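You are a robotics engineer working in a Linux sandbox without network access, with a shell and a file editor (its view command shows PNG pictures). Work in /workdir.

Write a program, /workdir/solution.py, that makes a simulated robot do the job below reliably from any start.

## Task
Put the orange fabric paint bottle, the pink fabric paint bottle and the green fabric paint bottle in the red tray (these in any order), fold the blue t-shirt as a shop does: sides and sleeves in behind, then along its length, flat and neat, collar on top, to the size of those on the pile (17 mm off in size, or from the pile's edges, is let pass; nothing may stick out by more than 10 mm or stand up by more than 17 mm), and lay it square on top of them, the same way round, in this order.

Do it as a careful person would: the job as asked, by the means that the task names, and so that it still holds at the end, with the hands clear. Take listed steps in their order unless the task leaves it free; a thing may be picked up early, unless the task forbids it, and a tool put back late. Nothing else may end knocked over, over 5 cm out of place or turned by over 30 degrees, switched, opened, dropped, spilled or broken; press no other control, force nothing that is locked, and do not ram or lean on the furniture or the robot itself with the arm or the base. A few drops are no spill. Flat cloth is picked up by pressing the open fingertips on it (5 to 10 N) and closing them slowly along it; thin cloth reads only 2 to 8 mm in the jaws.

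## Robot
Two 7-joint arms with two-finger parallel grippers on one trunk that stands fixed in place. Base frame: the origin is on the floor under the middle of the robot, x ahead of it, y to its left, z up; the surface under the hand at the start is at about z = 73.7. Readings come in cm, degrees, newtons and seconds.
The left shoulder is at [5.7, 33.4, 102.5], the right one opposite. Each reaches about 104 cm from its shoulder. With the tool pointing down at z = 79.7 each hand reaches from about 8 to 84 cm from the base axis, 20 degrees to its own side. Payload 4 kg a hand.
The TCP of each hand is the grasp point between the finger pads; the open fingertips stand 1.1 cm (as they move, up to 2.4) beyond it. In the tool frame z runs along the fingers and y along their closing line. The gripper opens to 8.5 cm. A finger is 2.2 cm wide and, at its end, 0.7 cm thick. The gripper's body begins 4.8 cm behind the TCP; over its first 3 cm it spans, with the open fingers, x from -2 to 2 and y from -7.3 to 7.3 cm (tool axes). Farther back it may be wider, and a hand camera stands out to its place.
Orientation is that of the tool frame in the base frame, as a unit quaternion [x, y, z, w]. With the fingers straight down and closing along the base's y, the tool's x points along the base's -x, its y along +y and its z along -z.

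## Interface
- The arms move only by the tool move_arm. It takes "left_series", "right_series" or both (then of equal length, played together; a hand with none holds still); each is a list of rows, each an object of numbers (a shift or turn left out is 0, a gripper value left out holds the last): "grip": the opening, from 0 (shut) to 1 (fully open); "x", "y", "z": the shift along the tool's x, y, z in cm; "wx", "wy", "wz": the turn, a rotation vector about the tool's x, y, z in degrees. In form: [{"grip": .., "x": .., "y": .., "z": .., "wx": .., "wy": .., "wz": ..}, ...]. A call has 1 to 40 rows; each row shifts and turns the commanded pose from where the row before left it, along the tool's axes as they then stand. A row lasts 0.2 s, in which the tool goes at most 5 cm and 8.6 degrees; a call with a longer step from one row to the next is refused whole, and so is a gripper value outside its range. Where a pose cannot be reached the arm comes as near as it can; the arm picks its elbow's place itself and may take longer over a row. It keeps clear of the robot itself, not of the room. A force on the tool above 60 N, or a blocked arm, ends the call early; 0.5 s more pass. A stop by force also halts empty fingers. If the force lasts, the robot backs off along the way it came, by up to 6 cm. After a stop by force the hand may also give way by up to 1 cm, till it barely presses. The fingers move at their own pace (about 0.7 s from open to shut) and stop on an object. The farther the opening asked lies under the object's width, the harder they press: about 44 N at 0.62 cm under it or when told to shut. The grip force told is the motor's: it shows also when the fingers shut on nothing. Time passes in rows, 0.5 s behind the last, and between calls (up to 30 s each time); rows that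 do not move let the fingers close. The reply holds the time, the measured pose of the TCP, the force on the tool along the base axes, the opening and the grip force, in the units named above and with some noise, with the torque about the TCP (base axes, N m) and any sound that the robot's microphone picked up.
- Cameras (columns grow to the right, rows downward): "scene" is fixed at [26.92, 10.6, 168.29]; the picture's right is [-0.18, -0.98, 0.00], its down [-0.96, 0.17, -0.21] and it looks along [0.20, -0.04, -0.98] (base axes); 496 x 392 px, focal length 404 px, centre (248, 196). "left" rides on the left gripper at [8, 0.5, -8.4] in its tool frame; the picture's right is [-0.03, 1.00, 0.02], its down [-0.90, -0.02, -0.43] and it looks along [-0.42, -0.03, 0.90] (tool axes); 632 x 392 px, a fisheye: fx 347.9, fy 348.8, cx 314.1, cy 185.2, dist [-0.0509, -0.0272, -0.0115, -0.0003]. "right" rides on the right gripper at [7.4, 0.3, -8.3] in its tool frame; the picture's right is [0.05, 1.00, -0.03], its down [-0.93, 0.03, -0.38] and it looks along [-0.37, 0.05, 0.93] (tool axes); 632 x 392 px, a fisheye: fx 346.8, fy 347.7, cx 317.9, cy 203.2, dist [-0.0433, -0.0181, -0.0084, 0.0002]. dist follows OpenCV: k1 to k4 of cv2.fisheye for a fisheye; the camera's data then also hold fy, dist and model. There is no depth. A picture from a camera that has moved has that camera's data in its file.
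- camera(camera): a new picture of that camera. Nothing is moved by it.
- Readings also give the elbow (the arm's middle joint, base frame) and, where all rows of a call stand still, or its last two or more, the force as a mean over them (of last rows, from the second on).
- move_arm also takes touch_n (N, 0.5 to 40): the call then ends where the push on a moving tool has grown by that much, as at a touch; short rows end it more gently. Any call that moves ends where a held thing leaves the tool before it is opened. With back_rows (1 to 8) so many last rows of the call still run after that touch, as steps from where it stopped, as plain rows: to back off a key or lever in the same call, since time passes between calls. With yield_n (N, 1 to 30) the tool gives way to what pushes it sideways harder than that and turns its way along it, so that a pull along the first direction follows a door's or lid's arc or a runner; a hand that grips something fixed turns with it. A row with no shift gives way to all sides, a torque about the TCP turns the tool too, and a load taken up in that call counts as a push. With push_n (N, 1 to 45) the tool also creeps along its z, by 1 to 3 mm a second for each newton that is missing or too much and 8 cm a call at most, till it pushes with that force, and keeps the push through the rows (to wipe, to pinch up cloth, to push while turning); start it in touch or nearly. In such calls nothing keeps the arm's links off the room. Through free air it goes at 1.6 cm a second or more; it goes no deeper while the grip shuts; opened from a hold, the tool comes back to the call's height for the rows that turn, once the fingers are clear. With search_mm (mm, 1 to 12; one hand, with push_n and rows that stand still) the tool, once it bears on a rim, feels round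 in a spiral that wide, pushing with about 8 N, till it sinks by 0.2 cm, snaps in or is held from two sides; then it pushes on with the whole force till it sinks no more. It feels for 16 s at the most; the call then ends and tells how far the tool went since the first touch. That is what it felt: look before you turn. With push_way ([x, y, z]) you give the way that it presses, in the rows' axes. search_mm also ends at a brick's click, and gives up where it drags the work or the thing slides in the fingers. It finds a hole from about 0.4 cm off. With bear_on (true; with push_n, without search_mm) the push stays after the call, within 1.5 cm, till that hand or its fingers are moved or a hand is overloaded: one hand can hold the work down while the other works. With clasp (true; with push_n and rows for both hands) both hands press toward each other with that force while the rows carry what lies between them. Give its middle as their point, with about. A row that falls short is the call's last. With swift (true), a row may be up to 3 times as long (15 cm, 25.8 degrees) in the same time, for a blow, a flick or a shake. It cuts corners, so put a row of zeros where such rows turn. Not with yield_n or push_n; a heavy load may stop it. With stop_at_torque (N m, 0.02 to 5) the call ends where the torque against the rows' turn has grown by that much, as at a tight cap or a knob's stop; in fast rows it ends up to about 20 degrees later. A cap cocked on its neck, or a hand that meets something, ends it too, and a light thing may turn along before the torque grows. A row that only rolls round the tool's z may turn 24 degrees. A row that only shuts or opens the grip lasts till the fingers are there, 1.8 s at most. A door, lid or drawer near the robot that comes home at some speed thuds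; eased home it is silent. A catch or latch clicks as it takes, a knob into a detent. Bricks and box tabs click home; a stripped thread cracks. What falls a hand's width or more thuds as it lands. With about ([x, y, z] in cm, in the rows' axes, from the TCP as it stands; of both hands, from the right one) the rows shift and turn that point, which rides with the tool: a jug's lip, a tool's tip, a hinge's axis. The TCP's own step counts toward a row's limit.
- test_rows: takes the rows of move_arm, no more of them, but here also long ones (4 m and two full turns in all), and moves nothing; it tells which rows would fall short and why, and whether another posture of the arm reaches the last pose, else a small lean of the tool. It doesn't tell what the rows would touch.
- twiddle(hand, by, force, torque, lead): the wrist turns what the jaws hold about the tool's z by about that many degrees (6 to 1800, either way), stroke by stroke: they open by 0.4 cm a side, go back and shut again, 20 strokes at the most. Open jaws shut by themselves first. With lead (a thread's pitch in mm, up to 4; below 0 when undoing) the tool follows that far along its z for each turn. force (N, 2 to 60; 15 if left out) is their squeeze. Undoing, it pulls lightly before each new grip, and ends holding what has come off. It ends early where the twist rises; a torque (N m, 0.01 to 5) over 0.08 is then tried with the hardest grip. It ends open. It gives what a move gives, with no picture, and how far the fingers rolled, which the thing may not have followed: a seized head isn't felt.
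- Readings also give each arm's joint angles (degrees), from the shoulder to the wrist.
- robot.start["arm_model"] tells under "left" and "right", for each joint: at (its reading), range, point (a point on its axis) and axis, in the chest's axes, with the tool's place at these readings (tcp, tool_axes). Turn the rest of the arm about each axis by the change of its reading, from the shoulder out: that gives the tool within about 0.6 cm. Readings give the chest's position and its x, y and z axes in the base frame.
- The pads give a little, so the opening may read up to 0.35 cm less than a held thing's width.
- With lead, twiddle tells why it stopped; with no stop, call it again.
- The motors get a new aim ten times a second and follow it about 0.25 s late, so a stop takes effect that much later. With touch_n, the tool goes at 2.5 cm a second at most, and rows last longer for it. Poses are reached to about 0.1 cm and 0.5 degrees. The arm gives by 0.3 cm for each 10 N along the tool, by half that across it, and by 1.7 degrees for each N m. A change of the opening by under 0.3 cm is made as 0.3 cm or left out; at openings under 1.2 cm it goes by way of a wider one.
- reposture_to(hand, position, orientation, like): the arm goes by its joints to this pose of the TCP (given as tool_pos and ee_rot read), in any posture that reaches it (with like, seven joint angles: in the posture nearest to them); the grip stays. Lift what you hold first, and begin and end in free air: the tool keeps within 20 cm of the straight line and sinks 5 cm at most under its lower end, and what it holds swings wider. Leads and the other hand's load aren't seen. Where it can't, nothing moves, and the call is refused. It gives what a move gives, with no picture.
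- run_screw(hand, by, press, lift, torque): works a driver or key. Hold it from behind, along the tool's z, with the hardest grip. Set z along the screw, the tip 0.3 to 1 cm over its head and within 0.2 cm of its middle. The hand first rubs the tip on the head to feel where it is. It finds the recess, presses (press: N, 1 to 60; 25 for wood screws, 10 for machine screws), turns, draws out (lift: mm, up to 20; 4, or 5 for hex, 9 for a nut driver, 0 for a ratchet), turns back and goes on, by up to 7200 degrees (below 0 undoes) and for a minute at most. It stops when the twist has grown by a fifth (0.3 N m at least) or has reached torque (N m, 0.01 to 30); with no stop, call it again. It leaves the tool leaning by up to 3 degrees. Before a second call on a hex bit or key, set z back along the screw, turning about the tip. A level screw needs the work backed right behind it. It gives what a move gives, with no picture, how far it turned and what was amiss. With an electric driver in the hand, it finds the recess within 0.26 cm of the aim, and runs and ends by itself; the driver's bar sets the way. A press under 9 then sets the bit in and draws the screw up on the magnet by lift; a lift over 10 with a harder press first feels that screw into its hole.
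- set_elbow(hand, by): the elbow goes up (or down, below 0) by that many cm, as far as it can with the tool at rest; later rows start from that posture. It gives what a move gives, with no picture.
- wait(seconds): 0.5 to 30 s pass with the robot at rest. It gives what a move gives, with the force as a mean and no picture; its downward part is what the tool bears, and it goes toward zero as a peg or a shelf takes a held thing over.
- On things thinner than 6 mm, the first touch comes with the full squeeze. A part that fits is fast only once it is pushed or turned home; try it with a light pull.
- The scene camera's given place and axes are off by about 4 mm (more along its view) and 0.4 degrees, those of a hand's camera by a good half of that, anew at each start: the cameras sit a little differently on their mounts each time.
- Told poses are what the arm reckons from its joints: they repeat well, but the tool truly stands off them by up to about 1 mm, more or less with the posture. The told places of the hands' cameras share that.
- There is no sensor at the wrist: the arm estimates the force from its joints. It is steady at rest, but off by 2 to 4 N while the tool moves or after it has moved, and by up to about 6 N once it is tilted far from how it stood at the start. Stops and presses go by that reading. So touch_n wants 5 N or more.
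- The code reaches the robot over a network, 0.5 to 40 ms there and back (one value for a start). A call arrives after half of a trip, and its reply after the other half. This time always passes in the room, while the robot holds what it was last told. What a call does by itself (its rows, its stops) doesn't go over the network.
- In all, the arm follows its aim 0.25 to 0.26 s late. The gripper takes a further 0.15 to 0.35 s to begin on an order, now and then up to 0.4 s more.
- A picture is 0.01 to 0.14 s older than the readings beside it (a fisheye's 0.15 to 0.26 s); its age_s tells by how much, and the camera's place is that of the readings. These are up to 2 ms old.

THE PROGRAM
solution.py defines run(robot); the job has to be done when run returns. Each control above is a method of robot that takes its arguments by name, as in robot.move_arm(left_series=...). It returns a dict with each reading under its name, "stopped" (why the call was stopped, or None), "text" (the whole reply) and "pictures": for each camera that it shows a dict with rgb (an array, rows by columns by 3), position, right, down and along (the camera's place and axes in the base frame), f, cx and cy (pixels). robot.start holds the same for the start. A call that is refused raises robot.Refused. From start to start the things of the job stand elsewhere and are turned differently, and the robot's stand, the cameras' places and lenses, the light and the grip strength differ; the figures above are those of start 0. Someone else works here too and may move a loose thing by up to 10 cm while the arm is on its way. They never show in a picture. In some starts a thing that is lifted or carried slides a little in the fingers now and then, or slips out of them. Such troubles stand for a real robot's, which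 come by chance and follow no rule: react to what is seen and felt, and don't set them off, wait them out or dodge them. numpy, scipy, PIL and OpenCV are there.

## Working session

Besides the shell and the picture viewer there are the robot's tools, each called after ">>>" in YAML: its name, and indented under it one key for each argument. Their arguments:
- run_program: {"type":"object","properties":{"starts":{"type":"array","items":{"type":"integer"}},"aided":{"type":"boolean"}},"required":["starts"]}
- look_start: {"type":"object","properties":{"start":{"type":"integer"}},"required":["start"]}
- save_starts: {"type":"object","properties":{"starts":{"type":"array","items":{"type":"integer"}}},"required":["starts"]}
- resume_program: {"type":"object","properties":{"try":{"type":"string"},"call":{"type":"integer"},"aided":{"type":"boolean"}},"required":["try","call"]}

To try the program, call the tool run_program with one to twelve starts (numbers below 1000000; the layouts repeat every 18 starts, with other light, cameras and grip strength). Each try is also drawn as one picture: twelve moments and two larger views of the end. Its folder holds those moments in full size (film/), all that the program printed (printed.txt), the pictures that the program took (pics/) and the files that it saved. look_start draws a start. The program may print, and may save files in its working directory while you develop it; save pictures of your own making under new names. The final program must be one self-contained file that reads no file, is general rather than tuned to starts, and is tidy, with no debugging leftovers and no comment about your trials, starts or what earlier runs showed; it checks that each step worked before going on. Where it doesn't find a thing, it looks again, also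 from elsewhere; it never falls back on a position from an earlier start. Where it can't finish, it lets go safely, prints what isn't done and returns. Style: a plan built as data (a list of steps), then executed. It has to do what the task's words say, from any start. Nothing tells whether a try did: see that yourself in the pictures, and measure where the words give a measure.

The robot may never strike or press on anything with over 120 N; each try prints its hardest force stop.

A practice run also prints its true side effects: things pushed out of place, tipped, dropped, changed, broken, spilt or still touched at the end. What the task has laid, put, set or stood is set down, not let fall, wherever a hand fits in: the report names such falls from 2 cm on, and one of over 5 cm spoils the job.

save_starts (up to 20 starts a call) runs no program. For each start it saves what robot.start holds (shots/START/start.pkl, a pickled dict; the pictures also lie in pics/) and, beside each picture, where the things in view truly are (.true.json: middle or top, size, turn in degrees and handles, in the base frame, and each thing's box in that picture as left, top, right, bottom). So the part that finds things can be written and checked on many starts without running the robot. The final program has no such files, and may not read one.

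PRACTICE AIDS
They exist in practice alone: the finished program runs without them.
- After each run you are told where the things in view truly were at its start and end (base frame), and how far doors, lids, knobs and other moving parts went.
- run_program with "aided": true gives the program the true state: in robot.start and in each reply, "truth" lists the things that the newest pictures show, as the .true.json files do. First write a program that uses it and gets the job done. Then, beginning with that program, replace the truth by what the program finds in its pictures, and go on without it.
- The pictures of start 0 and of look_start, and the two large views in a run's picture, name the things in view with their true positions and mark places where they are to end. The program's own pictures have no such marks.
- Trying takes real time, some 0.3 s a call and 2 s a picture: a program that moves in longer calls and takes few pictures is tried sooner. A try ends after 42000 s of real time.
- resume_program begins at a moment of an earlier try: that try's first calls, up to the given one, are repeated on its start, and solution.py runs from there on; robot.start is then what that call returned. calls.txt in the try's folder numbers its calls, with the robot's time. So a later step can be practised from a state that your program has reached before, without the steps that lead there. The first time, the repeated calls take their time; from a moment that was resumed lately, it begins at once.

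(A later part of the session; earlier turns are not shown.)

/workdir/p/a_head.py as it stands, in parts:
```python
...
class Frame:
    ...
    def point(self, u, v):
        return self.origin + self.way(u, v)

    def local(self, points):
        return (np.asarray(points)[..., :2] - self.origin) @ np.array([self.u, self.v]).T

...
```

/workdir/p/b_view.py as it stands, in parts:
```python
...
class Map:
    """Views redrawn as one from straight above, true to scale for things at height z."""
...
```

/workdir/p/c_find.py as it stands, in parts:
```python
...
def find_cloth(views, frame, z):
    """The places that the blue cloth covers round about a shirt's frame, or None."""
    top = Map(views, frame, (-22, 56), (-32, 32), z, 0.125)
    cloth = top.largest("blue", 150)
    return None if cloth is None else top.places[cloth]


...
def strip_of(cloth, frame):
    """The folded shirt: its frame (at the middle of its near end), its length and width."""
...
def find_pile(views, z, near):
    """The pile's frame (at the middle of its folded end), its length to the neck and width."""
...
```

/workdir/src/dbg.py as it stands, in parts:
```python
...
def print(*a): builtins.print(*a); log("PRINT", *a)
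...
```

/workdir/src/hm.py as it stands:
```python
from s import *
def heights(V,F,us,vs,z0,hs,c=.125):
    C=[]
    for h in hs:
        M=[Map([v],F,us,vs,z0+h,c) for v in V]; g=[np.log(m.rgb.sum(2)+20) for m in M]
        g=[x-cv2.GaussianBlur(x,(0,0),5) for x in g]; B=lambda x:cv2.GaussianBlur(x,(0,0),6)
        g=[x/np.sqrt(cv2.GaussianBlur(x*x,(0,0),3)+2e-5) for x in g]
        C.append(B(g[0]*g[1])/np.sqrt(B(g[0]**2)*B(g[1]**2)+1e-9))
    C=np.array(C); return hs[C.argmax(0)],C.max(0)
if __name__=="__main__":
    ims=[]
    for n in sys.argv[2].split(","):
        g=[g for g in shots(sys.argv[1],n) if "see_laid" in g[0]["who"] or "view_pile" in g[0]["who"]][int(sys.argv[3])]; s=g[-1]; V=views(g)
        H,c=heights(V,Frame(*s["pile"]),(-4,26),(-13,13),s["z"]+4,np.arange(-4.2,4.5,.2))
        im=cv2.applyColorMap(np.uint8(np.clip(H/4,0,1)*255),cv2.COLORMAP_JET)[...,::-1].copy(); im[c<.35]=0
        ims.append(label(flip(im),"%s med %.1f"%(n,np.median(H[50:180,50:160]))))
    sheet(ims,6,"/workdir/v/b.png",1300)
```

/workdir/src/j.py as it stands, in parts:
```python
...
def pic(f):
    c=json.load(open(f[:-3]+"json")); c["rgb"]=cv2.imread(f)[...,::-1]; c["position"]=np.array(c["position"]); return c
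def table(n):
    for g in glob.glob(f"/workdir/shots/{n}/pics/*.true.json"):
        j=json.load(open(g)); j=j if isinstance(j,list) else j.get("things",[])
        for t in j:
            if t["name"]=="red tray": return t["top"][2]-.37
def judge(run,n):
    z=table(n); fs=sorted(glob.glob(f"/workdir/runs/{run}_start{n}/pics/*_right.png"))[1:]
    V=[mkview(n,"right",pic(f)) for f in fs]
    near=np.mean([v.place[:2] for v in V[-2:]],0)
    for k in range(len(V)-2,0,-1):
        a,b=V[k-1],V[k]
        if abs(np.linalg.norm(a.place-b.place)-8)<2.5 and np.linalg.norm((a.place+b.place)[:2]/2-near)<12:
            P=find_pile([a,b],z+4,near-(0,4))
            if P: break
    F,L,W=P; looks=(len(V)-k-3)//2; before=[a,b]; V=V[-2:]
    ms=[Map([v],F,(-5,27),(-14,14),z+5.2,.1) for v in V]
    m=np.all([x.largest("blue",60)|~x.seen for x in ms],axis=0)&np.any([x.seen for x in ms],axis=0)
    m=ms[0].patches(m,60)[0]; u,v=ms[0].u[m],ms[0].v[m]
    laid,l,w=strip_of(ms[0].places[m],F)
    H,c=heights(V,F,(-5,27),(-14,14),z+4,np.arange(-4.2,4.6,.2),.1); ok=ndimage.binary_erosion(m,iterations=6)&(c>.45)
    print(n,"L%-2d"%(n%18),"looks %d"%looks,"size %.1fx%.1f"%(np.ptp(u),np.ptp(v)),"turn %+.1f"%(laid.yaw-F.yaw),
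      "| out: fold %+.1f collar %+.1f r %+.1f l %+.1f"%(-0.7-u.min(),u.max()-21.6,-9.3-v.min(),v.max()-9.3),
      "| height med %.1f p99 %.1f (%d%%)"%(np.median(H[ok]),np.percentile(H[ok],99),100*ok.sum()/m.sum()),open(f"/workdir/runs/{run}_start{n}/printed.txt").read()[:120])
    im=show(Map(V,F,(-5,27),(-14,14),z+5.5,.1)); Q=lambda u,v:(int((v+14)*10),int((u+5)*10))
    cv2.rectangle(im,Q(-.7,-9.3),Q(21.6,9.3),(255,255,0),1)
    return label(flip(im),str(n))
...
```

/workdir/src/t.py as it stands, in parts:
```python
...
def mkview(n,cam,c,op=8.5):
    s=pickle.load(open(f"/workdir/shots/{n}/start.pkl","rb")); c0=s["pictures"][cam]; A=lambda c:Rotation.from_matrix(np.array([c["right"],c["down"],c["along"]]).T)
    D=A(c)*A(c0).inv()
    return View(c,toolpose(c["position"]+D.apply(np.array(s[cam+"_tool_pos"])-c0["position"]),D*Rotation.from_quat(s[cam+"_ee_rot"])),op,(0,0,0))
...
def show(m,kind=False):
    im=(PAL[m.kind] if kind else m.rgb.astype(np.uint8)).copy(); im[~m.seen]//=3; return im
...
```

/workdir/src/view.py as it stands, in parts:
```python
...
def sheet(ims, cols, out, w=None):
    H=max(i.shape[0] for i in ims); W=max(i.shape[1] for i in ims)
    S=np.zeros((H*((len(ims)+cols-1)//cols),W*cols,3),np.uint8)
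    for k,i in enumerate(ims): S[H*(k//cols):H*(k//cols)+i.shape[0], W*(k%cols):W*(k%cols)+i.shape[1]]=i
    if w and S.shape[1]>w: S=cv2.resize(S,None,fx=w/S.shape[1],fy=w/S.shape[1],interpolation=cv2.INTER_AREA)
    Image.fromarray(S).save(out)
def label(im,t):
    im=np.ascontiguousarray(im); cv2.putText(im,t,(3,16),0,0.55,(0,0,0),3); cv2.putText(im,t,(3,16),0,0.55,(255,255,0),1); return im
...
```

View /workdir/v/a.png

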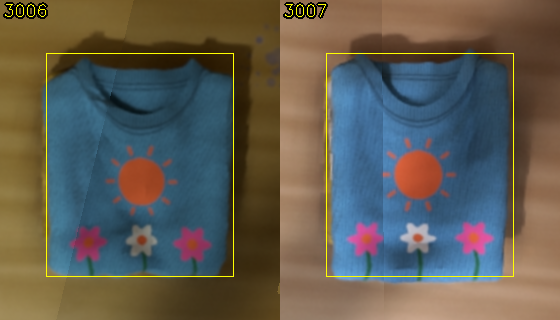

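>>> run_program:
  starts: [3008,3009,3010,3011,3012,3013,3014,3015,3016,3017,3018,3019]

```text
start 3008: the program ran to its end; ended at 434 s after 223 calls; force stops 0; side effects: none; picture: runs/031_start3008/film.png
truly, at the start (base frame, cm): fabric paint bottle middle [32.5, 13.3, 80.2], turned -84.0 degrees; red tray top [48.7, 8.0, 75.4], turned -97.0 degrees; fabric paint bottle middle [33.6, 8.5, 80.2], turned -105.0 degrees; fabric paint bottle middle [41.4, -1.3, 80.2], turned -93.0 degrees; blue t-shirt middle [49.2, -22.8, 75.2], its own corners (two of the hem, then the upper outer ends) [[24.7, -36.8, 75.1], [28.2, -3.7, 75.2], [63.8, 0.8, 75.2], [57.6, -48.7, 75.6]], the middle of its top edge [68.9, -25.4, 75.1], 100% lying open; bottle tray middle [48.7, 8.0, 76.0], turned -97.0 degrees; ribbon reel middle [84.8, 33.0, 76.1], turned -79.0 degrees
truly, at the end (base frame, cm): fabric paint bottle middle [53.3, 10.8, 80.6], turned -138.0 degrees; red tray top [48.7, 8.0, 75.4], turned -97.0 degrees; fabric paint bottle middle [45.0, 12.0, 80.6], turned -127.0 degrees; fabric paint bottle middle [47.8, 5.5, 80.6], turned -47.0 degrees; blue t-shirt middle [48.0, -64.9, 79.9], its own corners (two of the hem, then the upper outer ends) [[52.6, -75.6, 80.1], [47.3, -75.6, 79.6], [53.7, -67.6, 80.2], [42.3, -67.6, 80.0]], the middle of its top edge [49.8, -76.0, 79.7], 27% lying open

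start 3009: the program ran to its end; ended at 407 s after 213 calls; force stops 0; side effects: none; picture: runs/031_start3009/film.png
truly, at the start (base frame, cm): fabric paint bottle middle [54.9, 29.5, 78.6], turned 158.0 degrees; red tray top [59.3, 17.8, 74.3], turned -89.0 degrees; fabric paint bottle middle [42.8, 14.3, 78.6], turned -98.0 degrees; fabric paint bottle middle [56.4, 7.0, 78.6], turned -99.0 degrees; blue t-shirt middle [63.8, -12.6, 74.1], its own corners (two of the hem, then the upper outer ends) [[40.8, -29.6, 74.1], [40.4, 3.7, 74.1], [74.9, 12.8, 74.2], [75.6, -37.7, 74.2]], the middle of its top edge [84.0, -12.3, 74.1], 100% lying open; bottle tray middle [59.3, 17.8, 75.1], turned -89.0 degrees; folded white t-shirt middle [64.4, -50.1, 76.9]; folded yellow t-shirt middle [64.9, -49.4, 74.9]
truly, at the end (base frame, cm): fabric paint bottle middle [63.1, 20.4, 79.1], turned 124.0 degrees; red tray top [59.3, 17.8, 74.3], turned -89.0 degrees; fabric paint bottle middle [55.1, 20.5, 79.1], turned -122.0 degrees; fabric paint bottle middle [58.3, 15.7, 79.1], turned -55.0 degrees; blue t-shirt middle [63.1, -50.6, 78.9], its own corners (two of the hem, then the upper outer ends) [[73.4, -45.7, 78.7], [73.4, -52.3, 78.4], [66.0, -45.4, 79.7], [66.1, -55.9, 78.6]], the middle of its top edge [74.6, -49.5, 78.1], 26% lying open; folded white t-shirt middle [64.4, -50.1, 76.7]; folded yellow t-shirt middle [64.9, -49.4, 74.8]; bottle tray middle [59.3, 17.8, 75.1], turned -89.0 degrees

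start 3010: the program ran to its end; ended at 468 s after 235 calls; force stops 0; side effects: none; picture: runs/031_start3010/film.png
truly, at the start (base frame, cm): fabric paint bottle middle [44.1, 15.2, 77.7], turned -112.0 degrees; red tray top [60.2, 7.0, 73.5], turned -96.0 degrees; fabric paint bottle middle [52.4, -3.3, 77.7], turned -102.0 degrees; fabric paint bottle middle [42.6, -2.0, 77.7], turned -106.0 degrees; blue t-shirt middle [61.2, -23.8, 73.3], its own corners (two of the hem, then the upper outer ends) [[36.4, -38.0, 73.3], [39.8, -4.9, 73.4], [75.2, 0.1, 73.4], [70.0, -50.1, 73.4]], the middle of its top edge [81.3, -25.9, 73.3], 100% lying open; bottle tray middle [60.2, 7.0, 74.2], turned -96.0 degrees; folded white t-shirt middle [60.6, -62.1, 76.1]; folded yellow t-shirt middle [61.2, -61.4, 74.1]
truly, at the end (base frame, cm): fabric paint bottle middle [64.3, 9.5, 78.1], turned -140.0 degrees; red tray top [60.2, 6.9, 73.5], turned -96.0 degrees; fabric paint bottle middle [56.2, 10.1, 78.1], turned -125.0 degrees; fabric paint bottle middle [58.9, 4.1, 78.1], turned -48.0 degrees; blue t-shirt middle [58.3, -62.0, 77.6], its own corners (two of the hem, then the upper outer ends) [[69.0, -61.2, 78.1], [68.7, -63.2, 78.0], [61.8, -56.6, 78.2], [60.3, -68.0, 77.7]], the middle of its top edge [69.6, -62.1, 78.3], 26% lying open; folded white t-shirt middle [60.5, -62.1, 75.7]; folded yellow t-shirt middle [61.2, -61.4, 74.0]

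start 3011: the program ran to its end; ended at 450 s after 228 calls; force stops 0; side effects: none; picture: runs/031_start3011/film.png
truly, at the start (base frame, cm): fabric paint bottle middle [38.7, -0.4, 79.0], turned -179.0 degrees; red tray top [53.7, 1.7, 74.4], turned -93.0 degrees; fabric paint bottle middle [35.1, 7.5, 79.0], turned -30.0 degrees; fabric paint bottle middle [34.0, -8.2, 79.0], turned -91.0 degrees; blue t-shirt middle [56.2, -28.9, 74.3], its own corners (two of the hem, then the upper outer ends) [[41.0, -36.7, 76.7], [33.7, -11.2, 74.2], [68.9, -4.4, 74.3], [66.1, -54.8, 74.2]], the middle of its top edge [76.2, -30.1, 74.2], 100% lying open; bottle tray middle [53.7, 1.7, 75.1], turned -93.0 degrees
truly, at the end (base frame, cm): fabric paint bottle middle [57.7, 4.5, 79.4], turned 142.0 degrees; red tray top [53.7, 1.7, 74.4], turned -93.0 degrees; fabric paint bottle middle [49.4, 5.1, 79.4], turned -55.0 degrees; fabric paint bottle middle [52.3, -1.4, 79.4], turned -26.0 degrees; blue t-shirt middle [38.0, -73.3, 78.9], its own corners (two of the hem, then the upper outer ends) [[49.4, -75.6, 78.6], [44.4, -82.7, 78.3], [43.3, -71.4, 79.4], [36.5, -79.3, 78.7]], the middle of its top edge [47.4, -79.9, 78.8], 27% lying open; folded white t-shirt middle [39.4, -73.9, 76.8]; folded yellow t-shirt middle [40.3, -73.8, 74.9]

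start 3012: the program ran to its end; ended at 468 s after 245 calls; force stops 0; side effects: none; picture: runs/031_start3012/film.png
truly, at the start (base frame, cm): fabric paint bottle middle [40.8, 11.1, 78.2], turned -100.0 degrees; red tray top [58.1, 14.6, 73.5], turned -86.0 degrees; fabric paint bottle middle [39.3, 18.7, 78.2], turned -38.0 degrees; fabric paint bottle middle [49.4, 3.1, 78.2], turned -73.0 degrees; blue t-shirt middle [64.9, -15.1, 73.5], its own corners (two of the hem, then the upper outer ends) [[54.7, -18.4, 74.7], [40.2, -0.8, 73.3], [74.1, 10.6, 73.4], [77.9, -39.8, 73.4]], the middle of its top edge [84.8, -13.9, 73.3], 99% lying open; bottle tray middle [58.1, 14.6, 74.2], turned -86.0 degrees; ribbon reel middle [87.5, 45.7, 74.3], turned -111.0 degrees
truly, at the end (base frame, cm): fabric paint bottle middle [61.1, 18.5, 78.6], turned -132.0 degrees; red tray top [58.1, 14.6, 73.5], turned -86.0 degrees; fabric paint bottle middle [54.0, 17.8, 78.6], turned -64.0 degrees; fabric paint bottle middle [57.5, 11.6, 78.6], turned -29.0 degrees; blue t-shirt middle [62.0, -61.7, 77.6], its own corners (two of the hem, then the upper outer ends) [[64.8, -52.9, 77.7], [67.2, -52.8, 77.6], [58.9, -56.8, 78.2], [67.7, -60.8, 77.7]], the middle of its top edge [67.2, -51.4, 77.3], 26% lying open; folded white t-shirt middle [63.2, -60.6, 75.7]; folded yellow t-shirt middle [62.9, -59.6, 74.0]; bottle tray middle [58.1, 14.6, 74.2], turned -86.0 degrees

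start 3013: the program ran to its end; ended at 435 s after 217 calls; force stops 0; side effects: none; picture: runs/031_start3013/film.png
truly, at the start (base frame, cm): fabric paint bottle middle [44.7, 20.2, 80.1], turned -104.0 degrees; red tray top [42.9, 8.5, 75.3], turned -90.0 degrees; fabric paint bottle middle [28.5, 11.6, 80.1], turned 12.0 degrees; fabric paint bottle middle [28.2, 3.8, 80.1], turned -86.0 degrees; blue t-shirt middle [46.8, -22.0, 75.1], its own corners (two of the hem, then the upper outer ends) [[23.5, -38.5, 75.1], [23.7, -5.2, 75.1], [58.4, 3.1, 75.2], [58.1, -47.3, 75.2]], the middle of its top edge [67.1, -22.2, 75.0], 100% lying open; bottle tray middle [42.9, 8.5, 76.0], turned -90.0 degrees
truly, at the end (base frame, cm): fabric paint bottle middle [46.4, 11.6, 80.5], turned -139.0 degrees; red tray top [42.9, 8.5, 75.3], turned -90.0 degrees; fabric paint bottle middle [39.0, 11.6, 80.5], turned -23.0 degrees; fabric paint bottle middle [42.2, 5.8, 80.5], turned 162.0 degrees; blue t-shirt middle [35.4, -62.6, 79.7], its own corners (two of the hem, then the upper outer ends) [[44.3, -55.9, 79.4], [46.4, -63.0, 79.3], [36.8, -56.3, 80.1], [40.0, -66.9, 79.6]], the middle of its top edge [46.3, -58.6, 79.1], 28% lying open; folded white t-shirt middle [36.9, -61.9, 77.7]; folded yellow t-shirt middle [37.2, -61.1, 75.8]; ribbon reel middle [75.0, 37.9, 75.9], turned -102.0 degrees

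start 3014: the program ran to its end; ended at 534 s after 263 calls; force stops 0; side effects: none; picture: runs/031_start3014/film.png
truly, at the start (base frame, cm): fabric paint bottle middle [37.3, 18.8, 79.7], turned 65.0 degrees; red tray top [53.9, 11.2, 75.3], turned -93.0 degrees; fabric paint bottle middle [34.0, 8.5, 79.7], turned -102.0 degrees; fabric paint bottle middle [41.4, 2.8, 79.7], turned -81.0 degrees; blue t-shirt middle [56.4, -19.4, 75.2], its own corners (two of the hem, then the upper outer ends) [[32.3, -34.8, 75.1], [34.1, -1.6, 75.2], [69.2, 5.1, 75.3], [66.5, -45.3, 75.3]], the middle of its top edge [76.6, -20.5, 75.1], 100% lying open; bottle tray middle [53.9, 11.2, 76.0], turned -93.0 degrees; ribbon reel middle [87.2, 37.8, 76.1], turned -115.0 degrees
truly, at the end (base frame, cm): fabric paint bottle middle [57.8, 14.4, 80.1], turned 37.0 degrees; red tray top [53.9, 11.2, 75.3], turned -93.0 degrees; fabric paint bottle middle [50.5, 15.0, 80.1], turned -117.0 degrees; fabric paint bottle middle [53.2, 8.0, 80.1], turned -40.0 degrees; blue t-shirt middle [39.0, -51.4, 79.3], its own corners (two of the hem, then the upper outer ends) [[49.0, -50.7, 79.8], [49.2, -53.9, 79.6], [42.3, -46.6, 79.8], [42.0, -56.4, 79.4]], the middle of its top edge [50.0, -52.5, 79.5], 26% lying open; folded white t-shirt middle [41.8, -52.0, 77.5]; folded yellow t-shirt middle [42.6, -51.4, 75.8]
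Stopped: the shirt lies 1.7 cm off the pile's edges. Not done: see that the shirt lies square on the pile

start 3015: the program ran to its end; ended at 441 s after 225 calls; force stops 0; side effects: none; picture: runs/031_start3015/film.png
truly, at the start (base frame, cm): fabric paint bottle middle [33.5, 19.5, 79.2], turned 178.0 degrees; red tray top [46.9, 14.1, 75.1], turned -92.0 degrees; fabric paint bottle middle [28.0, 6.7, 79.2], turned -104.0 degrees; fabric paint bottle middle [38.6, 3.8, 79.2], turned -91.0 degrees; blue t-shirt middle [49.8, -16.8, 75.0], its own corners (two of the hem, then the upper outer ends) [[26.5, -32.5, 74.8], [27.4, 0.7, 74.8], [59.1, -6.2, 75.9], [61.2, -41.7, 74.9]], the middle of its top edge [69.9, -16.4, 74.8], 100% lying open; bottle tray middle [46.9, 14.1, 75.8], turned -92.0 degrees
truly, at the end (base frame, cm): fabric paint bottle middle [50.9, 17.1, 79.6], turned 152.0 degrees; red tray top [46.9, 14.1, 75.1], turned -92.0 degrees; fabric paint bottle middle [42.7, 17.2, 79.6], turned -124.0 degrees; fabric paint bottle middle [46.1, 10.7, 79.6], turned -35.0 degrees; blue t-shirt middle [36.4, -62.9, 79.5], its own corners (two of the hem, then the upper outer ends) [[46.7, -65.2, 79.4], [43.9, -71.0, 79.1], [42.2, -59.6, 80.1], [35.3, -69.7, 80.0]], the middle of its top edge [46.6, -69.2, 78.8], 27% lying open; folded white t-shirt middle [37.4, -63.7, 77.4]; folded yellow t-shirt middle [38.3, -63.5, 75.6]; bottle tray middle [46.9, 14.1, 75.8], turned -92.0 degrees

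start 3016: the program ran to its end; ended at 402 s after 207 calls; force stops 0; side effects: none; picture: runs/031_start3016/film.png
truly, at the start (base frame, cm): fabric paint bottle middle [35.9, 16.5, 78.6], turned -86.0 degrees; red tray top [52.6, 10.4, 73.8], turned -88.0 degrees; fabric paint bottle middle [35.8, 9.0, 78.6], turned -119.0 degrees; fabric paint bottle middle [51.0, 0.0, 78.6], turned -84.0 degrees; blue t-shirt middle [57.6, -20.0, 73.6], its own corners (two of the hem, then the upper outer ends) [[34.9, -37.3, 73.6], [34.0, -4.0, 73.6], [68.4, 5.6, 73.7], [69.7, -44.9, 73.7]], the middle of its top edge [77.8, -19.4, 73.5], 100% lying open; bottle tray middle [52.6, 10.4, 74.5], turned -88.0 degrees
truly, at the end (base frame, cm): fabric paint bottle middle [56.4, 13.1, 79.0], turned -117.0 degrees; red tray top [52.6, 10.4, 73.8], turned -88.0 degrees; fabric paint bottle middle [48.5, 13.2, 79.0], turned -141.0 degrees; fabric paint bottle middle [51.9, 7.8, 79.0], turned -32.0 degrees; blue t-shirt middle [46.8, -57.3, 78.3], its own corners (two of the hem, then the upper outer ends) [[57.0, -55.2, 78.2], [57.5, -61.2, 77.7], [49.9, -51.5, 78.8], [49.3, -63.2, 78.2]], the middle of its top edge [58.5, -57.2, 77.5], 26% lying open; folded white t-shirt middle [48.3, -57.5, 76.2]; folded yellow t-shirt middle [49.0, -56.9, 74.3]

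start 3017: the program ran to its end; ended at 406 s after 210 calls; force stops 0; side effects: none; picture: runs/031_start3017/film.png
truly, at the start (base frame, cm): fabric paint bottle middle [34.1, 24.9, 78.3], turned -97.0 degrees; red tray top [49.8, 19.0, 73.4], turned -87.0 degrees; fabric paint bottle middle [32.5, 8.9, 78.3], turned -83.0 degrees; fabric paint bottle middle [49.0, 7.6, 78.3], turned -92.0 degrees; blue t-shirt middle [55.5, -11.3, 73.3], its own corners (two of the hem, then the upper outer ends) [[33.2, -29.1, 73.2], [31.5, 4.2, 73.3], [65.7, 14.5, 73.4], [68.2, -35.9, 73.4]], the middle of its top edge [75.7, -10.3, 73.2], 100% lying open; bottle tray middle [49.8, 19.0, 74.1], turned -87.0 degrees; ribbon reel middle [81.5, 49.9, 76.7], turned -112.0 degrees
truly, at the end (base frame, cm): fabric paint bottle middle [53.4, 22.5, 78.7], turned -125.0 degrees; red tray top [49.8, 19.0, 73.4], turned -87.0 degrees; fabric paint bottle middle [45.7, 22.2, 78.7], turned -99.0 degrees; fabric paint bottle middle [49.2, 16.0, 78.7], turned -47.0 degrees; blue t-shirt middle [55.8, -55.0, 78.0], its own corners (two of the hem, then the upper outer ends) [[65.9, -55.9, 77.3], [64.6, -59.9, 78.1], [60.7, -50.4, 78.4], [56.9, -61.7, 77.8]], the middle of its top edge [67.0, -58.4, 77.2], 27% lying open; folded white t-shirt middle [57.0, -55.6, 75.8]; folded yellow t-shirt middle [57.9, -55.2, 74.0]; bottle tray middle [49.8, 19.0, 74.1], turned -87.0 degrees

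start 3018: the program ran to its end; ended at 481 s after 243 calls; force stops 0; side effects: none; picture: runs/031_start3018/film.png
truly, at the start (base frame, cm): 
truly, at the end (base frame, cm): fabric paint bottle middle [49.6, 19.3, 79.5], turned -17.0 degrees; red tray top [44.4, 17.1, 74.8], turned -92.0 degrees; fabric paint bottle middle [40.0, 19.7, 79.5], turned -128.0 degrees; fabric paint bottle middle [43.8, 14.4, 79.5], turned -125.0 degrees; blue t-shirt middle [50.1, -54.8, 78.9], its own corners (two of the hem, then the upper outer ends) [[60.3, -58.2, 78.6], [57.9, -61.2, 78.9], [55.8, -52.3, 79.9], [49.8, -61.3, 79.0]], the middle of its top edge [59.8, -60.9, 78.6], 27% lying open; folded yellow t-shirt middle [52.6, -56.1, 75.2]; bottle tray middle [44.4, 17.1, 75.4], turned -92.0 degrees; ribbon reel middle [76.7, 46.0, 75.4], turned 61.0 degrees

start 3019: the program ran to its end; ended at 418 s after 219 calls; force stops 0; side effects: none; picture: runs/031_start3019/film.png
truly, at the start (base frame, cm): fabric paint bottle middle [51.4, 24.4, 78.3], turned -145.0 degrees; red tray top [59.2, 12.1, 74.2], turned -88.0 degrees; fabric paint bottle middle [40.8, 10.4, 78.3], turned -14.0 degrees; fabric paint bottle middle [56.2, 1.2, 78.3], turned -83.0 degrees; blue t-shirt middle [65.1, -17.8, 74.1], its own corners (two of the hem, then the upper outer ends) [[60.5, -21.5, 75.8], [40.6, -2.9, 74.2], [74.9, 7.3, 74.0], [76.7, -43.0, 74.0]], the middle of its top edge [84.6, -17.5, 73.9], 94% lying open; bottle tray middle [59.2, 12.1, 74.9], turned -88.0 degrees
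truly, at the end (base frame, cm): fabric paint bottle middle [63.0, 14.7, 78.7], turned -177.0 degrees; red tray top [59.2, 12.1, 74.2], turned -88.0 degrees; fabric paint bottle middle [54.2, 14.5, 78.7], turned -38.0 degrees; fabric paint bottle middle [58.1, 9.7, 78.7], turned -123.0 degrees; blue t-shirt middle [57.4, -63.1, 78.6], its own corners (two of the hem, then the upper outer ends) [[67.9, -64.1, 78.7], [67.1, -66.0, 78.6], [62.4, -58.4, 79.1], [57.9, -69.7, 78.6]], the middle of its top edge [68.4, -66.0, 78.8], 26% lying open; folded white t-shirt middle [59.6, -63.1, 76.5]; folded yellow t-shirt middle [60.4, -62.6, 74.7]
```

>>> save_starts:
  starts: [3008,3009,3010,3011,3012,3013,3014,3015,3016,3017,3018,3019]

```text
shots/3008: start.pkl, pics/000_scene.true.json, pics/000_right.true.json, pics/000_left.true.json
shots/3009: start.pkl, pics/000_scene.true.json, pics/000_right.true.json, pics/000_left.true.json
shots/3010: start.pkl, pics/000_scene.true.json, pics/000_right.true.json, pics/000_left.true.json
shots/3011: start.pkl, pics/000_scene.true.json, pics/000_right.true.json, pics/000_left.true.json
shots/3012: start.pkl, pics/000_scene.true.json, pics/000_right.true.json, pics/000_left.true.json
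shots/3013: start.pkl, pics/000_scene.true.json, pics/000_right.true.json, pics/000_left.true.json
shots/3014: start.pkl, pics/000_scene.true.json, pics/000_right.true.json, pics/000_left.true.json
shots/3015: start.pkl, pics/000_scene.true.json, pics/000_right.true.json, pics/000_left.true.json
shots/3016: start.pkl, pics/000_scene.true.json, pics/000_right.true.json, pics/000_left.true.json
shots/3017: start.pkl, pics/000_scene.true.json, pics/000_right.true.json, pics/000_left.true.json
shots/3018: start.pkl, 
shots/3019: start.pkl, pics/000_scene.true.json, pics/000_right.true.json, pics/000_left.true.json
```

```bash
cd /workdir/src && python3 - <<'E'
import re
s=open("j.py").read()
s=s.replace("def judge(run,n):\n    z=table(n);","TRAY={3018:74.8}\ndef judge(run,n):\n    z=table(n) or TRAY[n]-.37;")
open("j.py","w").write(s)
E
python3 j.py 031
```

```text
3008 L2  looks 2 size 22.7x19.1 turn -2.0 | out: fold +0.6 collar -0.2 r +0.2 l +0.3 | height med 2.8 p99 4.4 (51%) 
3009 L3  looks 2 size 22.4x18.7 turn -2.6 | out: fold -0.1 collar +0.2 r +0.3 l -0.2 | height med 2.6 p99 3.4 (85%) 
3010 L4  looks 4 size 22.5x18.9 turn -3.3 | out: fold +0.2 collar -0.0 r +0.7 l -0.4 | height med 2.2 p99 3.4 (73%) 
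3011 L5  looks 2 size 22.9x18.4 turn -1.0 | out: fold -0.1 collar +0.7 r +0.2 l -0.4 | height med 2.6 p99 3.4 (84%) 
3012 L6  looks 4 size 23.2x18.0 turn +3.8 | out: fold +0.0 collar +0.9 r -0.6 l -0.0 | height med 2.0 p99 4.4 (58%) 
3013 L7  looks 2 size 22.9x18.2 turn -2.4 | out: fold +0.3 collar +0.3 r +0.0 l -0.4 | height med 2.2 p99 3.4 (85%) 
3014 L8  looks 6 size 22.2x18.7 turn +1.7 | out: fold +0.8 collar -0.9 r -0.4 l +0.5 | height med 1.6 p99 3.4 (70%) Stopped: the shirt lies 1.7 cm off the pile's edges. Not done: see that the shirt lies square on the pile

3015 L9  looks 2 size 23.3x18.2 turn +0.4 | out: fold -0.2 collar +1.2 r +0.2 l -0.6 | height med 2.6 p99 3.6 (84%) 
3016 L10 looks 2 size 23.0x18.1 turn +1.7 | out: fold +0.1 collar +0.6 r +0.1 l -0.6 | height med 2.4 p99 4.4 (62%) 
3017 L11 looks 2 size 22.3x18.2 turn +1.9 | out: fold +0.1 collar -0.1 r +0.0 l -0.4 | height med 1.6 p99 4.2 (74%) 
3018 L12 looks 4 size 22.4x18.6 turn +0.7 | out: fold +0.1 collar -0.0 r -0.2 l +0.2 | height med 2.2 p99 3.6 (77%) 
3019 L13 looks 2 size 22.7x18.2 turn -2.5 | out: fold +0.5 collar -0.1 r +0.5 l -0.9 | height med 1.8 p99 2.8 (78%) 
```

View /workdir/v/a.png

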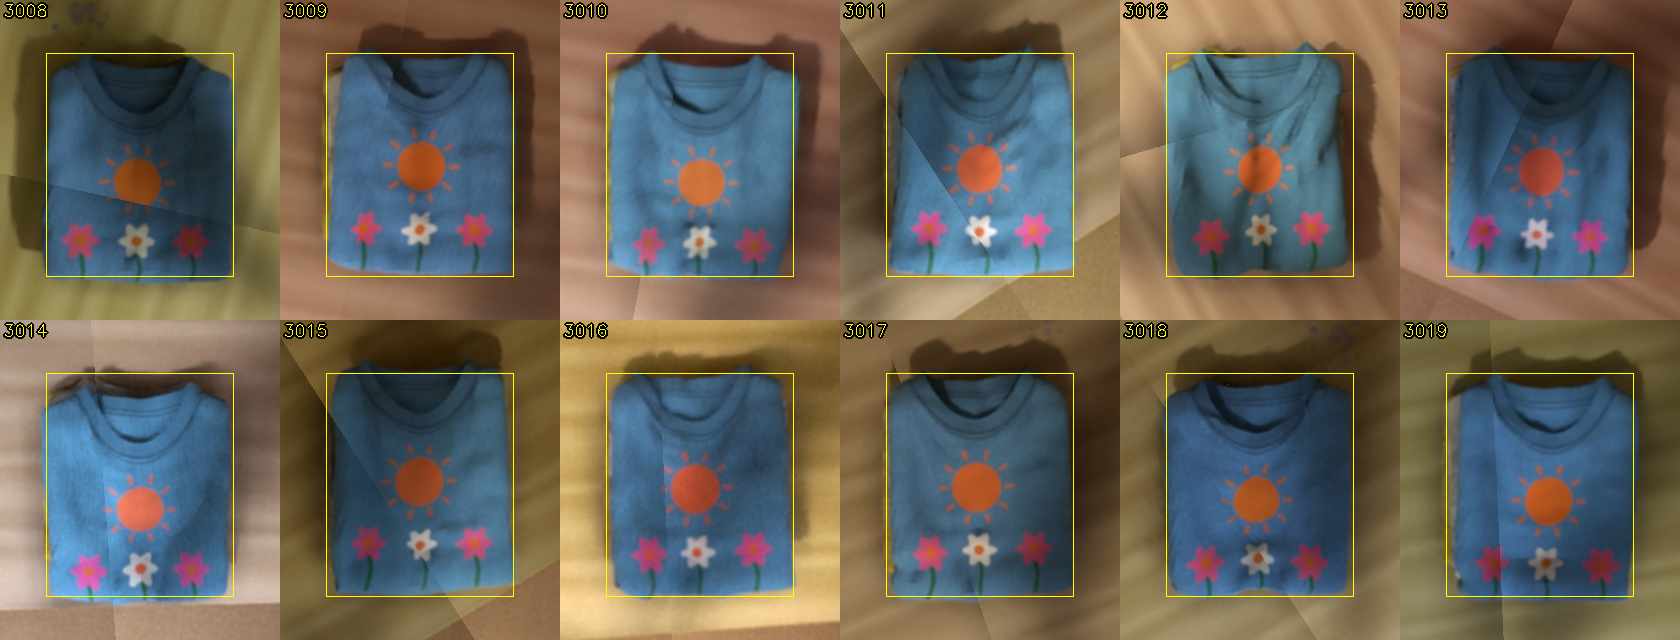

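```bash
cd /workdir/src && cat > k.py <<'E'
"""k.py RUN:start ...: every look at the laid shirt (program's corner errors + edges)"""
from j import *
def looks(run,n):
    z=table(n) or TRAY[n]-.37; fs=sorted(glob.glob(f"/workdir/runs/{run}_start{n}/pics/*_right.png"))[1:]
    V=[mkview(n,"right",pic(f)) for f in fs]; near=np.mean([v.place[:2] for v in V[-2:]],0)
    for k in range(len(V)-2,0,-1):
        a,b=V[k-1],V[k]
        if abs(np.linalg.norm(a.place-b.place)-8)<2.5 and np.linalg.norm((a.place+b.place)[:2]/2-near)<12:
            P=find_pile([a,b],z+4,near-(0,4))
            if P: break
    return z,P,[a,b],V[k+1:k+3],[V[i:i+2] for i in range(k+3,len(V),2)]
if __name__=="__main__":
  ims=[]
  for arg in sys.argv[1:]:
    run,n=arg.split(":"); n=int(n); z,(F,L,W),before,pk,Ls=looks(run,n)
    for i,V in enumerate([before]+Ls):
        im=show(Map(V,F,(-5,27),(-14,14),z+(5.5 if i else 3.7),.1)); Q=lambda u,v:(int((v+14)*10),int((u+5)*10)); cv2.rectangle(im,Q(-.7,-9.3),Q(21.6,9.3),(255,255,0),1)
        if i%2==0: ims.append(label(flip(im),f"{n} {i}"))
        if not i: continue
        laid,l,w=strip_of(find_cloth(V,F,z+5.5),F); e,s=np.array([0,0,1,1]),np.array([.5,-.5,.5,-.5])
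        d=F.local(laid.point(l*e,w*s)).T-[np.where(e,L,-.6),W*s]
        print(n,i,"pile %.1fx%.1f laid %.1fx%.1f turn %+.1f"%(L,W,l,w,laid.yaw-F.yaw),"du",np.round(d[0],1),"dv",np.round(d[1],1))
    while len(ims)%4: ims.append(np.zeros_like(ims[0]))
  sheet(ims,8,"/workdir/v/a.png",1800)
E
python3 k.py 029:3006 031:3010 031:3012 031:3014 031:3018; cp ../v/a.png ../v/b.png;  python3 k.py 029:3007 031:30{08,09,11,13,15,16,17,19} | grep " 2 pile"
```

```text
3006 1 pile 20.4x17.9 laid 21.0x17.5 turn -4.0 du [1.9 0.7 1.8 0.6] dv [ 0.1  0.6 -1.4 -0.9]
3006 2 pile 20.4x17.9 laid 21.5x18.0 turn -5.1 du [ 0.9 -0.7  1.3 -0.3] dv [ 0.6  0.6 -1.3 -1.3]
3006 3 pile 20.4x17.9 laid 20.0x18.2 turn -0.4 du [1.2 1.  0.2 0. ] dv [ 0.1 -0.1 -0.  -0.3]
3006 4 pile 20.4x17.9 laid 20.4x18.5 turn -0.1 du [ 0.1  0.1 -0.5 -0.5] dv [ 0.4 -0.3  0.3 -0.3]
3010 1 pile 20.8x18.3 laid 21.2x18.0 turn +6.3 du [-0.5  1.5 -0.8  1.2] dv [-1.1 -0.6  1.2  1.7]
3010 2 pile 20.8x18.3 laid 21.8x18.3 turn +4.3 du [-0.9  0.5 -0.5  0.8] dv [-0.5 -0.5  1.1  1.1]
3010 3 pile 20.8x18.3 laid 20.9x18.4 turn -3.1 du [ 1.   0.   0.5 -0.5] dv [ 0.3  0.2 -0.9 -1. ]
3010 4 pile 20.8x18.3 laid 20.9x18.3 turn -3.1 du [ 0.4 -0.6 -0.1 -1.1] dv [ 0.3  0.3 -0.9 -0.9]
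3012 1 pile 20.8x18.0 laid 21.3x17.7 turn +6.0 du [0.5 2.4 0.3 2.1] dv [-0.8 -0.4  1.4  1.8]
3012 2 pile 20.8x18.0 laid 22.3x17.9 turn +6.1 du [-0.5  1.4  0.3  2.2] dv [-0.6 -0.4  1.8  2. ]
3012 3 pile 20.8x18.0 laid 20.4x17.3 turn +2.3 du [1.2 1.9 0.1 0.8] dv [-0.3  0.4  0.5  1.2]
3012 4 pile 20.8x18.0 laid 21.1x17.2 turn +3.0 du [ 0.2  1.1 -0.1  0.8] dv [-0.5  0.4  0.7  1.5]
3014 1 pile 20.8x17.9 laid 20.9x18.1 turn +5.3 du [-0.2  1.4 -0.8  0.9] dv [-0.7 -0.8  1.3  1.1]
3014 2 pile 20.8x17.9 laid 21.9x18.4 turn +4.8 du [-0.9  0.7 -0.5  1.1] dv [-0.4 -0.8  1.4  1. ]
3014 3 pile 20.8x17.9 laid 20.5x18.2 turn +5.4 du [ 0.3  2.  -0.7  1. ] dv [-0.2 -0.5  1.7  1.5]
3014 4 pile 20.8x17.9 laid 20.8x18.5 turn +5.7 du [-0.6  1.3 -1.2  0.6] dv [-0.1 -0.6  2.   1.5]
3014 5 pile 20.8x17.9 laid 20.2x18.6 turn +1.3 du [-0.1  0.3 -1.4 -0.9] dv [ 0.4 -0.4  0.8  0.1]
3014 6 pile 20.8x17.9 laid 20.5x18.6 turn +1.5 du [-0.9 -0.4 -1.8 -1.3] dv [ 0.3 -0.4  0.9  0.1]
3018 1 pile 20.8x18.0 laid 21.5x18.0 turn +5.5 du [-0.2  1.5 -0.2  1.5] dv [-1.  -0.9  1.1  1.2]
3018 2 pile 20.8x18.0 laid 21.8x18.2 turn +5.6 du [-1.   0.8 -0.7  1. ] dv [-0.9 -1.   1.2  1.1]
3018 3 pile 20.8x18.0 laid 19.6x18.3 turn +0.6 du [ 1.4  1.6 -0.4 -0.2] dv [ 0.2 -0.1  0.4  0.1]
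3018 4 pile 20.8x18.0 laid 20.3x18.3 turn +0.7 du [ 0.6  0.8 -0.5 -0.3] dv [ 0.2 -0.1  0.4  0.2]
3007 2 pile 20.7x17.9 laid 22.0x17.5 turn -0.7 du [-0.6 -0.8  0.2 -0.1] dv [-0.1  0.3 -0.4  0. ]
3008 2 pile 20.9x18.1 laid 21.4x18.7 turn -1.9 du [-0.3 -1.  -0.4 -1.1] dv [ 0.6  0.1 -0.1 -0.7]
3009 2 pile 20.7x17.9 laid 21.4x18.0 turn -2.5 du [ 0.6 -0.2  0.6 -0.2] dv [ 0.1 -0.  -0.8 -1. ]
3011 2 pile 20.9x18.1 laid 21.7x17.8 turn -1.2 du [ 0.3 -0.1  0.4  0.1] dv [-0.5 -0.1 -1.  -0.6]
3013 2 pile 20.7x18.0 laid 21.7x17.8 turn -2.0 du [-0.1 -0.7  0.4 -0.3] dv [ 0.1  0.3 -0.7 -0.5]
3015 2 pile 21.0x18.2 laid 22.2x17.7 turn +1.0 du [-0.   0.3  0.6  0.9] dv [-0.7 -0.1 -0.3  0.3]
3016 2 pile 20.8x18.1 laid 21.6x17.6 turn +1.6 du [-0.2  0.3  0.1  0.6] dv [-0.6 -0.1  0.   0.5]
3017 2 pile 20.5x17.9 laid 21.9x17.6 turn +1.8 du [-0.6 -0.1  0.2  0.7] dv [-0.5 -0.3  0.1  0.4]
3019 2 pile 20.6x17.8 laid 21.3x17.8 turn -2.9 du [-0.  -0.9  0.  -0.9] dv [-0.1 -0.1 -1.2 -1.2]
```

View /workdir/v/b.png

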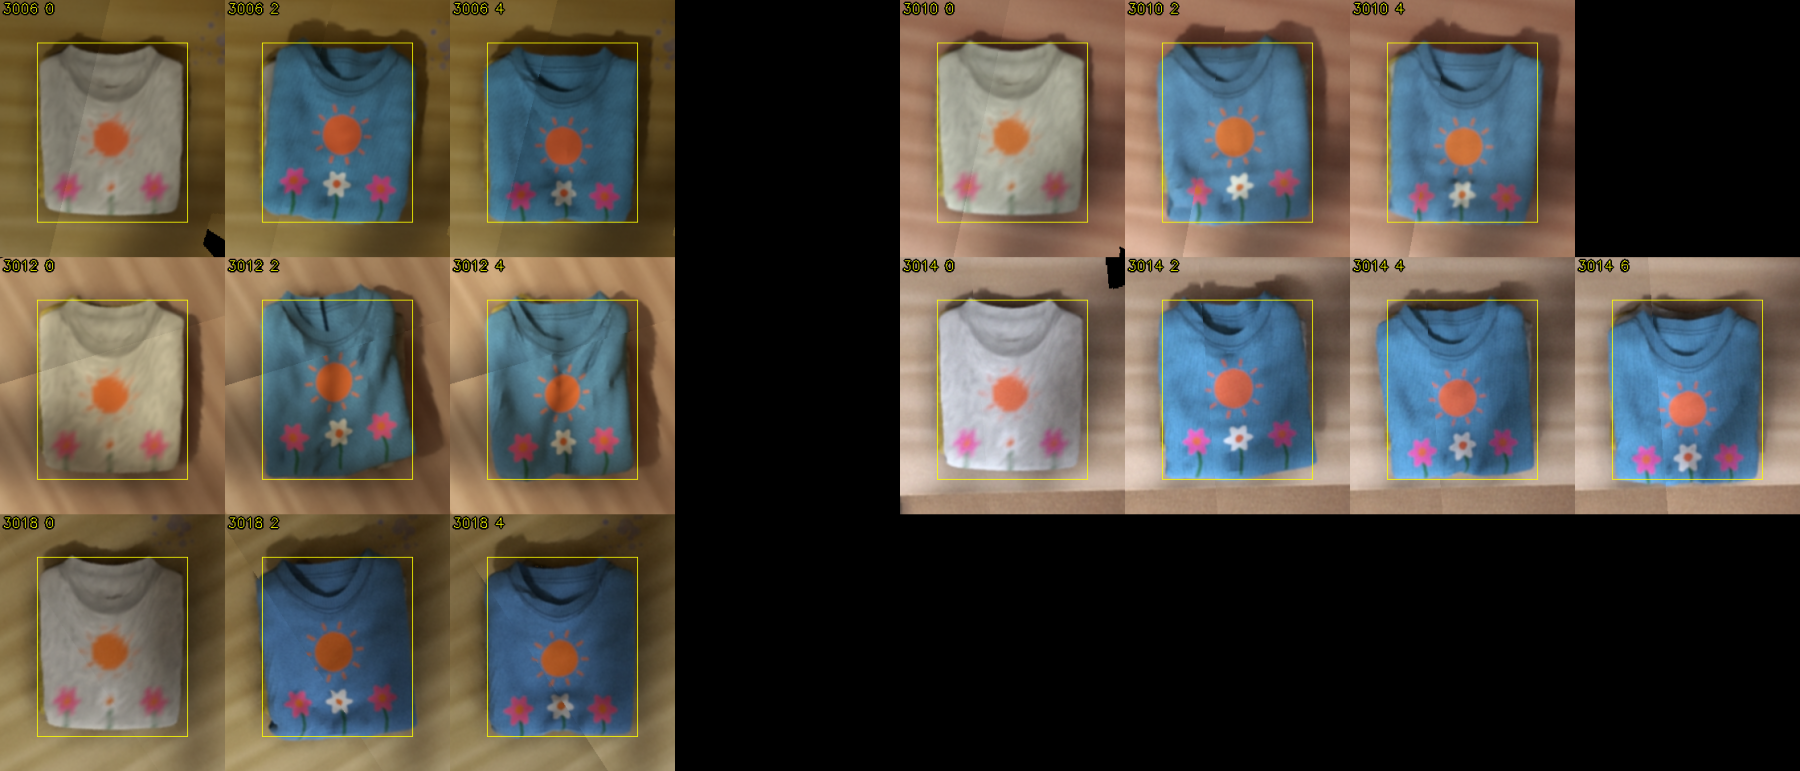

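```bash
cd /workdir && cp -r p p_031 && cp solution.py p_031/solution_final_v1.py && cat src/mk.py src/dbg.py src/x4.py; ls src; grep -n "#dbg" p/*.py | head -20
```

```text
import sys,pickle,glob,os
# mk.py final | mk.py EXPERIMENT|- starts...
src="".join(open(f).read() for f in sorted(glob.glob("/workdir/p/[a-e]_*.py")))
if sys.argv[1]=="final": src="".join(l for l in src.splitlines(True) if "#dbg" not in l)
else:
    keys=[[round(float(x),2) for x in pickle.load(open(f"/workdir/shots/{s}/start.pkl","rb"))["pictures"]["scene"]["position"]] for s in sys.argv[2:]]
    src+=open("/workdir/src/dbg.py").read()+(open("/workdir/src/"+sys.argv[1]+".py").read() if sys.argv[1]!="-" else "")+"\nKEYS=%r\n"%keys
open("/workdir/solution.py","w").write(src); compile(src,"s","exec")

# ================= dev harness
import time, pickle, builtins, traceback, inspect
_log = open("log.txt", "w"); SHOTS = []; TRUTH = {}; JOB = []
def log(*a): builtins.print(*a, file=_log, flush=True)
def print(*a): builtins.print(*a); log("PRINT", *a)
np.set_printoptions(suppress=True, linewidth=200)
def _who(): return "/".join([f.function for f in inspect.stack(0) if isinstance(f.frame.f_locals.get("self"), Job) and f.function[0] != "<"][::-1])
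def _dump():
    pickle.dump(SHOTS, open("shots.pkl", "wb"))
class Spy:
    def __init__(s, r): s.r = r; s.start = r.start; s.Refused = r.Refused
    def __getattr__(s, name):
        def call(**kw):
            try: r = getattr(s.r, name)(**kw)
            except s.r.Refused as e: log("   !! refused", name, e); raise
            j = JOB[-1]
            if name == "camera":
                h = kw["camera"]
                for t in r.get("truth", []): TRUTH[t["name"]] = t
                pic = dict(r["pictures"][h]); pic["rgb"] = cv2.imencode(".png", np.array(pic["rgb"]).astype(np.uint8))[1]
                fr = lambda f: f and (f.origin, f.yaw)
                SHOTS.append(dict(who=_who(), cam=h, pic=pic, pose=j.arms.measured(h), op=j.arms.opening(h), off=j.arms.camera_offset[h].copy(), truth=r.get("truth"), z=j.table, shirt=fr(j.shirt), pile=fr(j.pile), size=(j.pile_length, j.pile_width), t=j.arms.told["time"]))
                t = TRUTH.get("blue t-shirt"); o = ""
                if t and j.shirt and "stow" not in _who():
                    F = j.pile if j.pile and np.linalg.norm(j.pile.point(10, 0) - t["centre"][:2]) < 14 else j.shirt
                    f = lambda p: [round(float(x), 1) for x in (*F.local(p), p[2] - j.table)]
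                    o = "%s neck %s mid %.1f top %.1f" % ([f(p) for p in t["own_corners"]], f(t["neck"]), t["centre"][2] - j.table, t["top_z"] - j.table)
                log("SHOT", len(SHOTS) - 1, _who(), h, o)
            elif name != "test_rows":
                for h in HANDS:
                    if h + "_series" in kw or kw.get("hand") == h:
                        old = j.arms.told; j.arms.told = r; m = j.arms.measured(h); j.arms.told = old
                        log(" t %.1f" % r["time"], _who(), h[0], len(kw.get(h + "_series", [])), m.round(1), "F", r[h + "_force"], "open", r[h + "_opening"], r[h + "_grasp_force"], np.round(r[h + "_joint angles"]).astype(int), *[k for k in kw if k.endswith("_n")])
                odd = [l for l in r["text"].splitlines() if (":" not in l[:22] and "joints allow" not in l) or "sound" in l]
                if odd or r["stopped"]: log("   !!", _who(), r["stopped"], odd)
            return r
        return call
_init = Job.__init__
def _i(self, robot): JOB.append(self); _init(self, robot)
Job.__init__ = _i
def _wrap(name):
    f = globals()[name]
    def g(*a, **k):
        SC.clear(); r = f(*a, **k)
        fmt = lambda x: "F(%.1f %.1f %.1f)" % (*x.origin, x.yaw) if isinstance(x, Frame) else "(" + " ".join(map(fmt, x)) + ")" if isinstance(x, (tuple, list)) else str(x if x is None else np.round(x, 2))
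        log("  FOUND", name, *[x for x in a if isinstance(x, str)], fmt(r), *SC); return r
    globals()[name] = g
for _n in [n for n in list(globals()) if n.startswith("find_") and n != "find_cloth"] + ["strip_of", "cuff_of"]: _wrap(_n)
_run = run; VAR = 0
def setup(): pass
def run(robot):
    global VAR
    key = [round(float(x), 2) for x in robot.start["pictures"]["scene"]["position"]] if "scene" in robot.start.get("pictures", {}) else None
    VAR = KEYS.index(key) if key in KEYS else 0; log("variant", VAR); setup()
    try: _run(Spy(robot))
    except Exception: log("CRASH", traceback.format_exc()); builtins.print("CRASH, see log")
    finally: log("TABLE", JOB[-1].table); _dump()

LET_PASS = 0
PLAN[-1] = ("re-lay", Job.square_up, (1,))
bs.py
data.py
dbg.py
e.py
e1.py
e2.py
e3.py
e4.py
e5.py
e6.py
e7.py
ed.py
fake.py
fake2.py
hm.py
hv.py
j.py
k.py
kin.py
lab.py
lab2.py
logs.sh
mk.py
motion.py
mv.py
probe1.py
q1.py
r.py
res.py
rs.py
s.py
s1.py
st.py
state.py
t.py
tab.py
table.py
v2.py
v3.py
v4.py
v5.py
v6.py
v7.py
view.py
wo.py
x1.py
x2.py
x3.py
x4.py
p/a_head.py:43:SC=[]#dbg
p/c_find.py:130:        SC.append(round(float(score.max()),2))#dbg
p/e_job.py:104:        log("laid", (corners.T - wanted).round(1).tolist(), round(laid.yaw - self.pile.yaw))#dbg
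p/e_job.py:131:        log("OFFSET", offset.round(2))#dbg
p/e_job.py:593:            log(traceback.format_exc())#dbg
```

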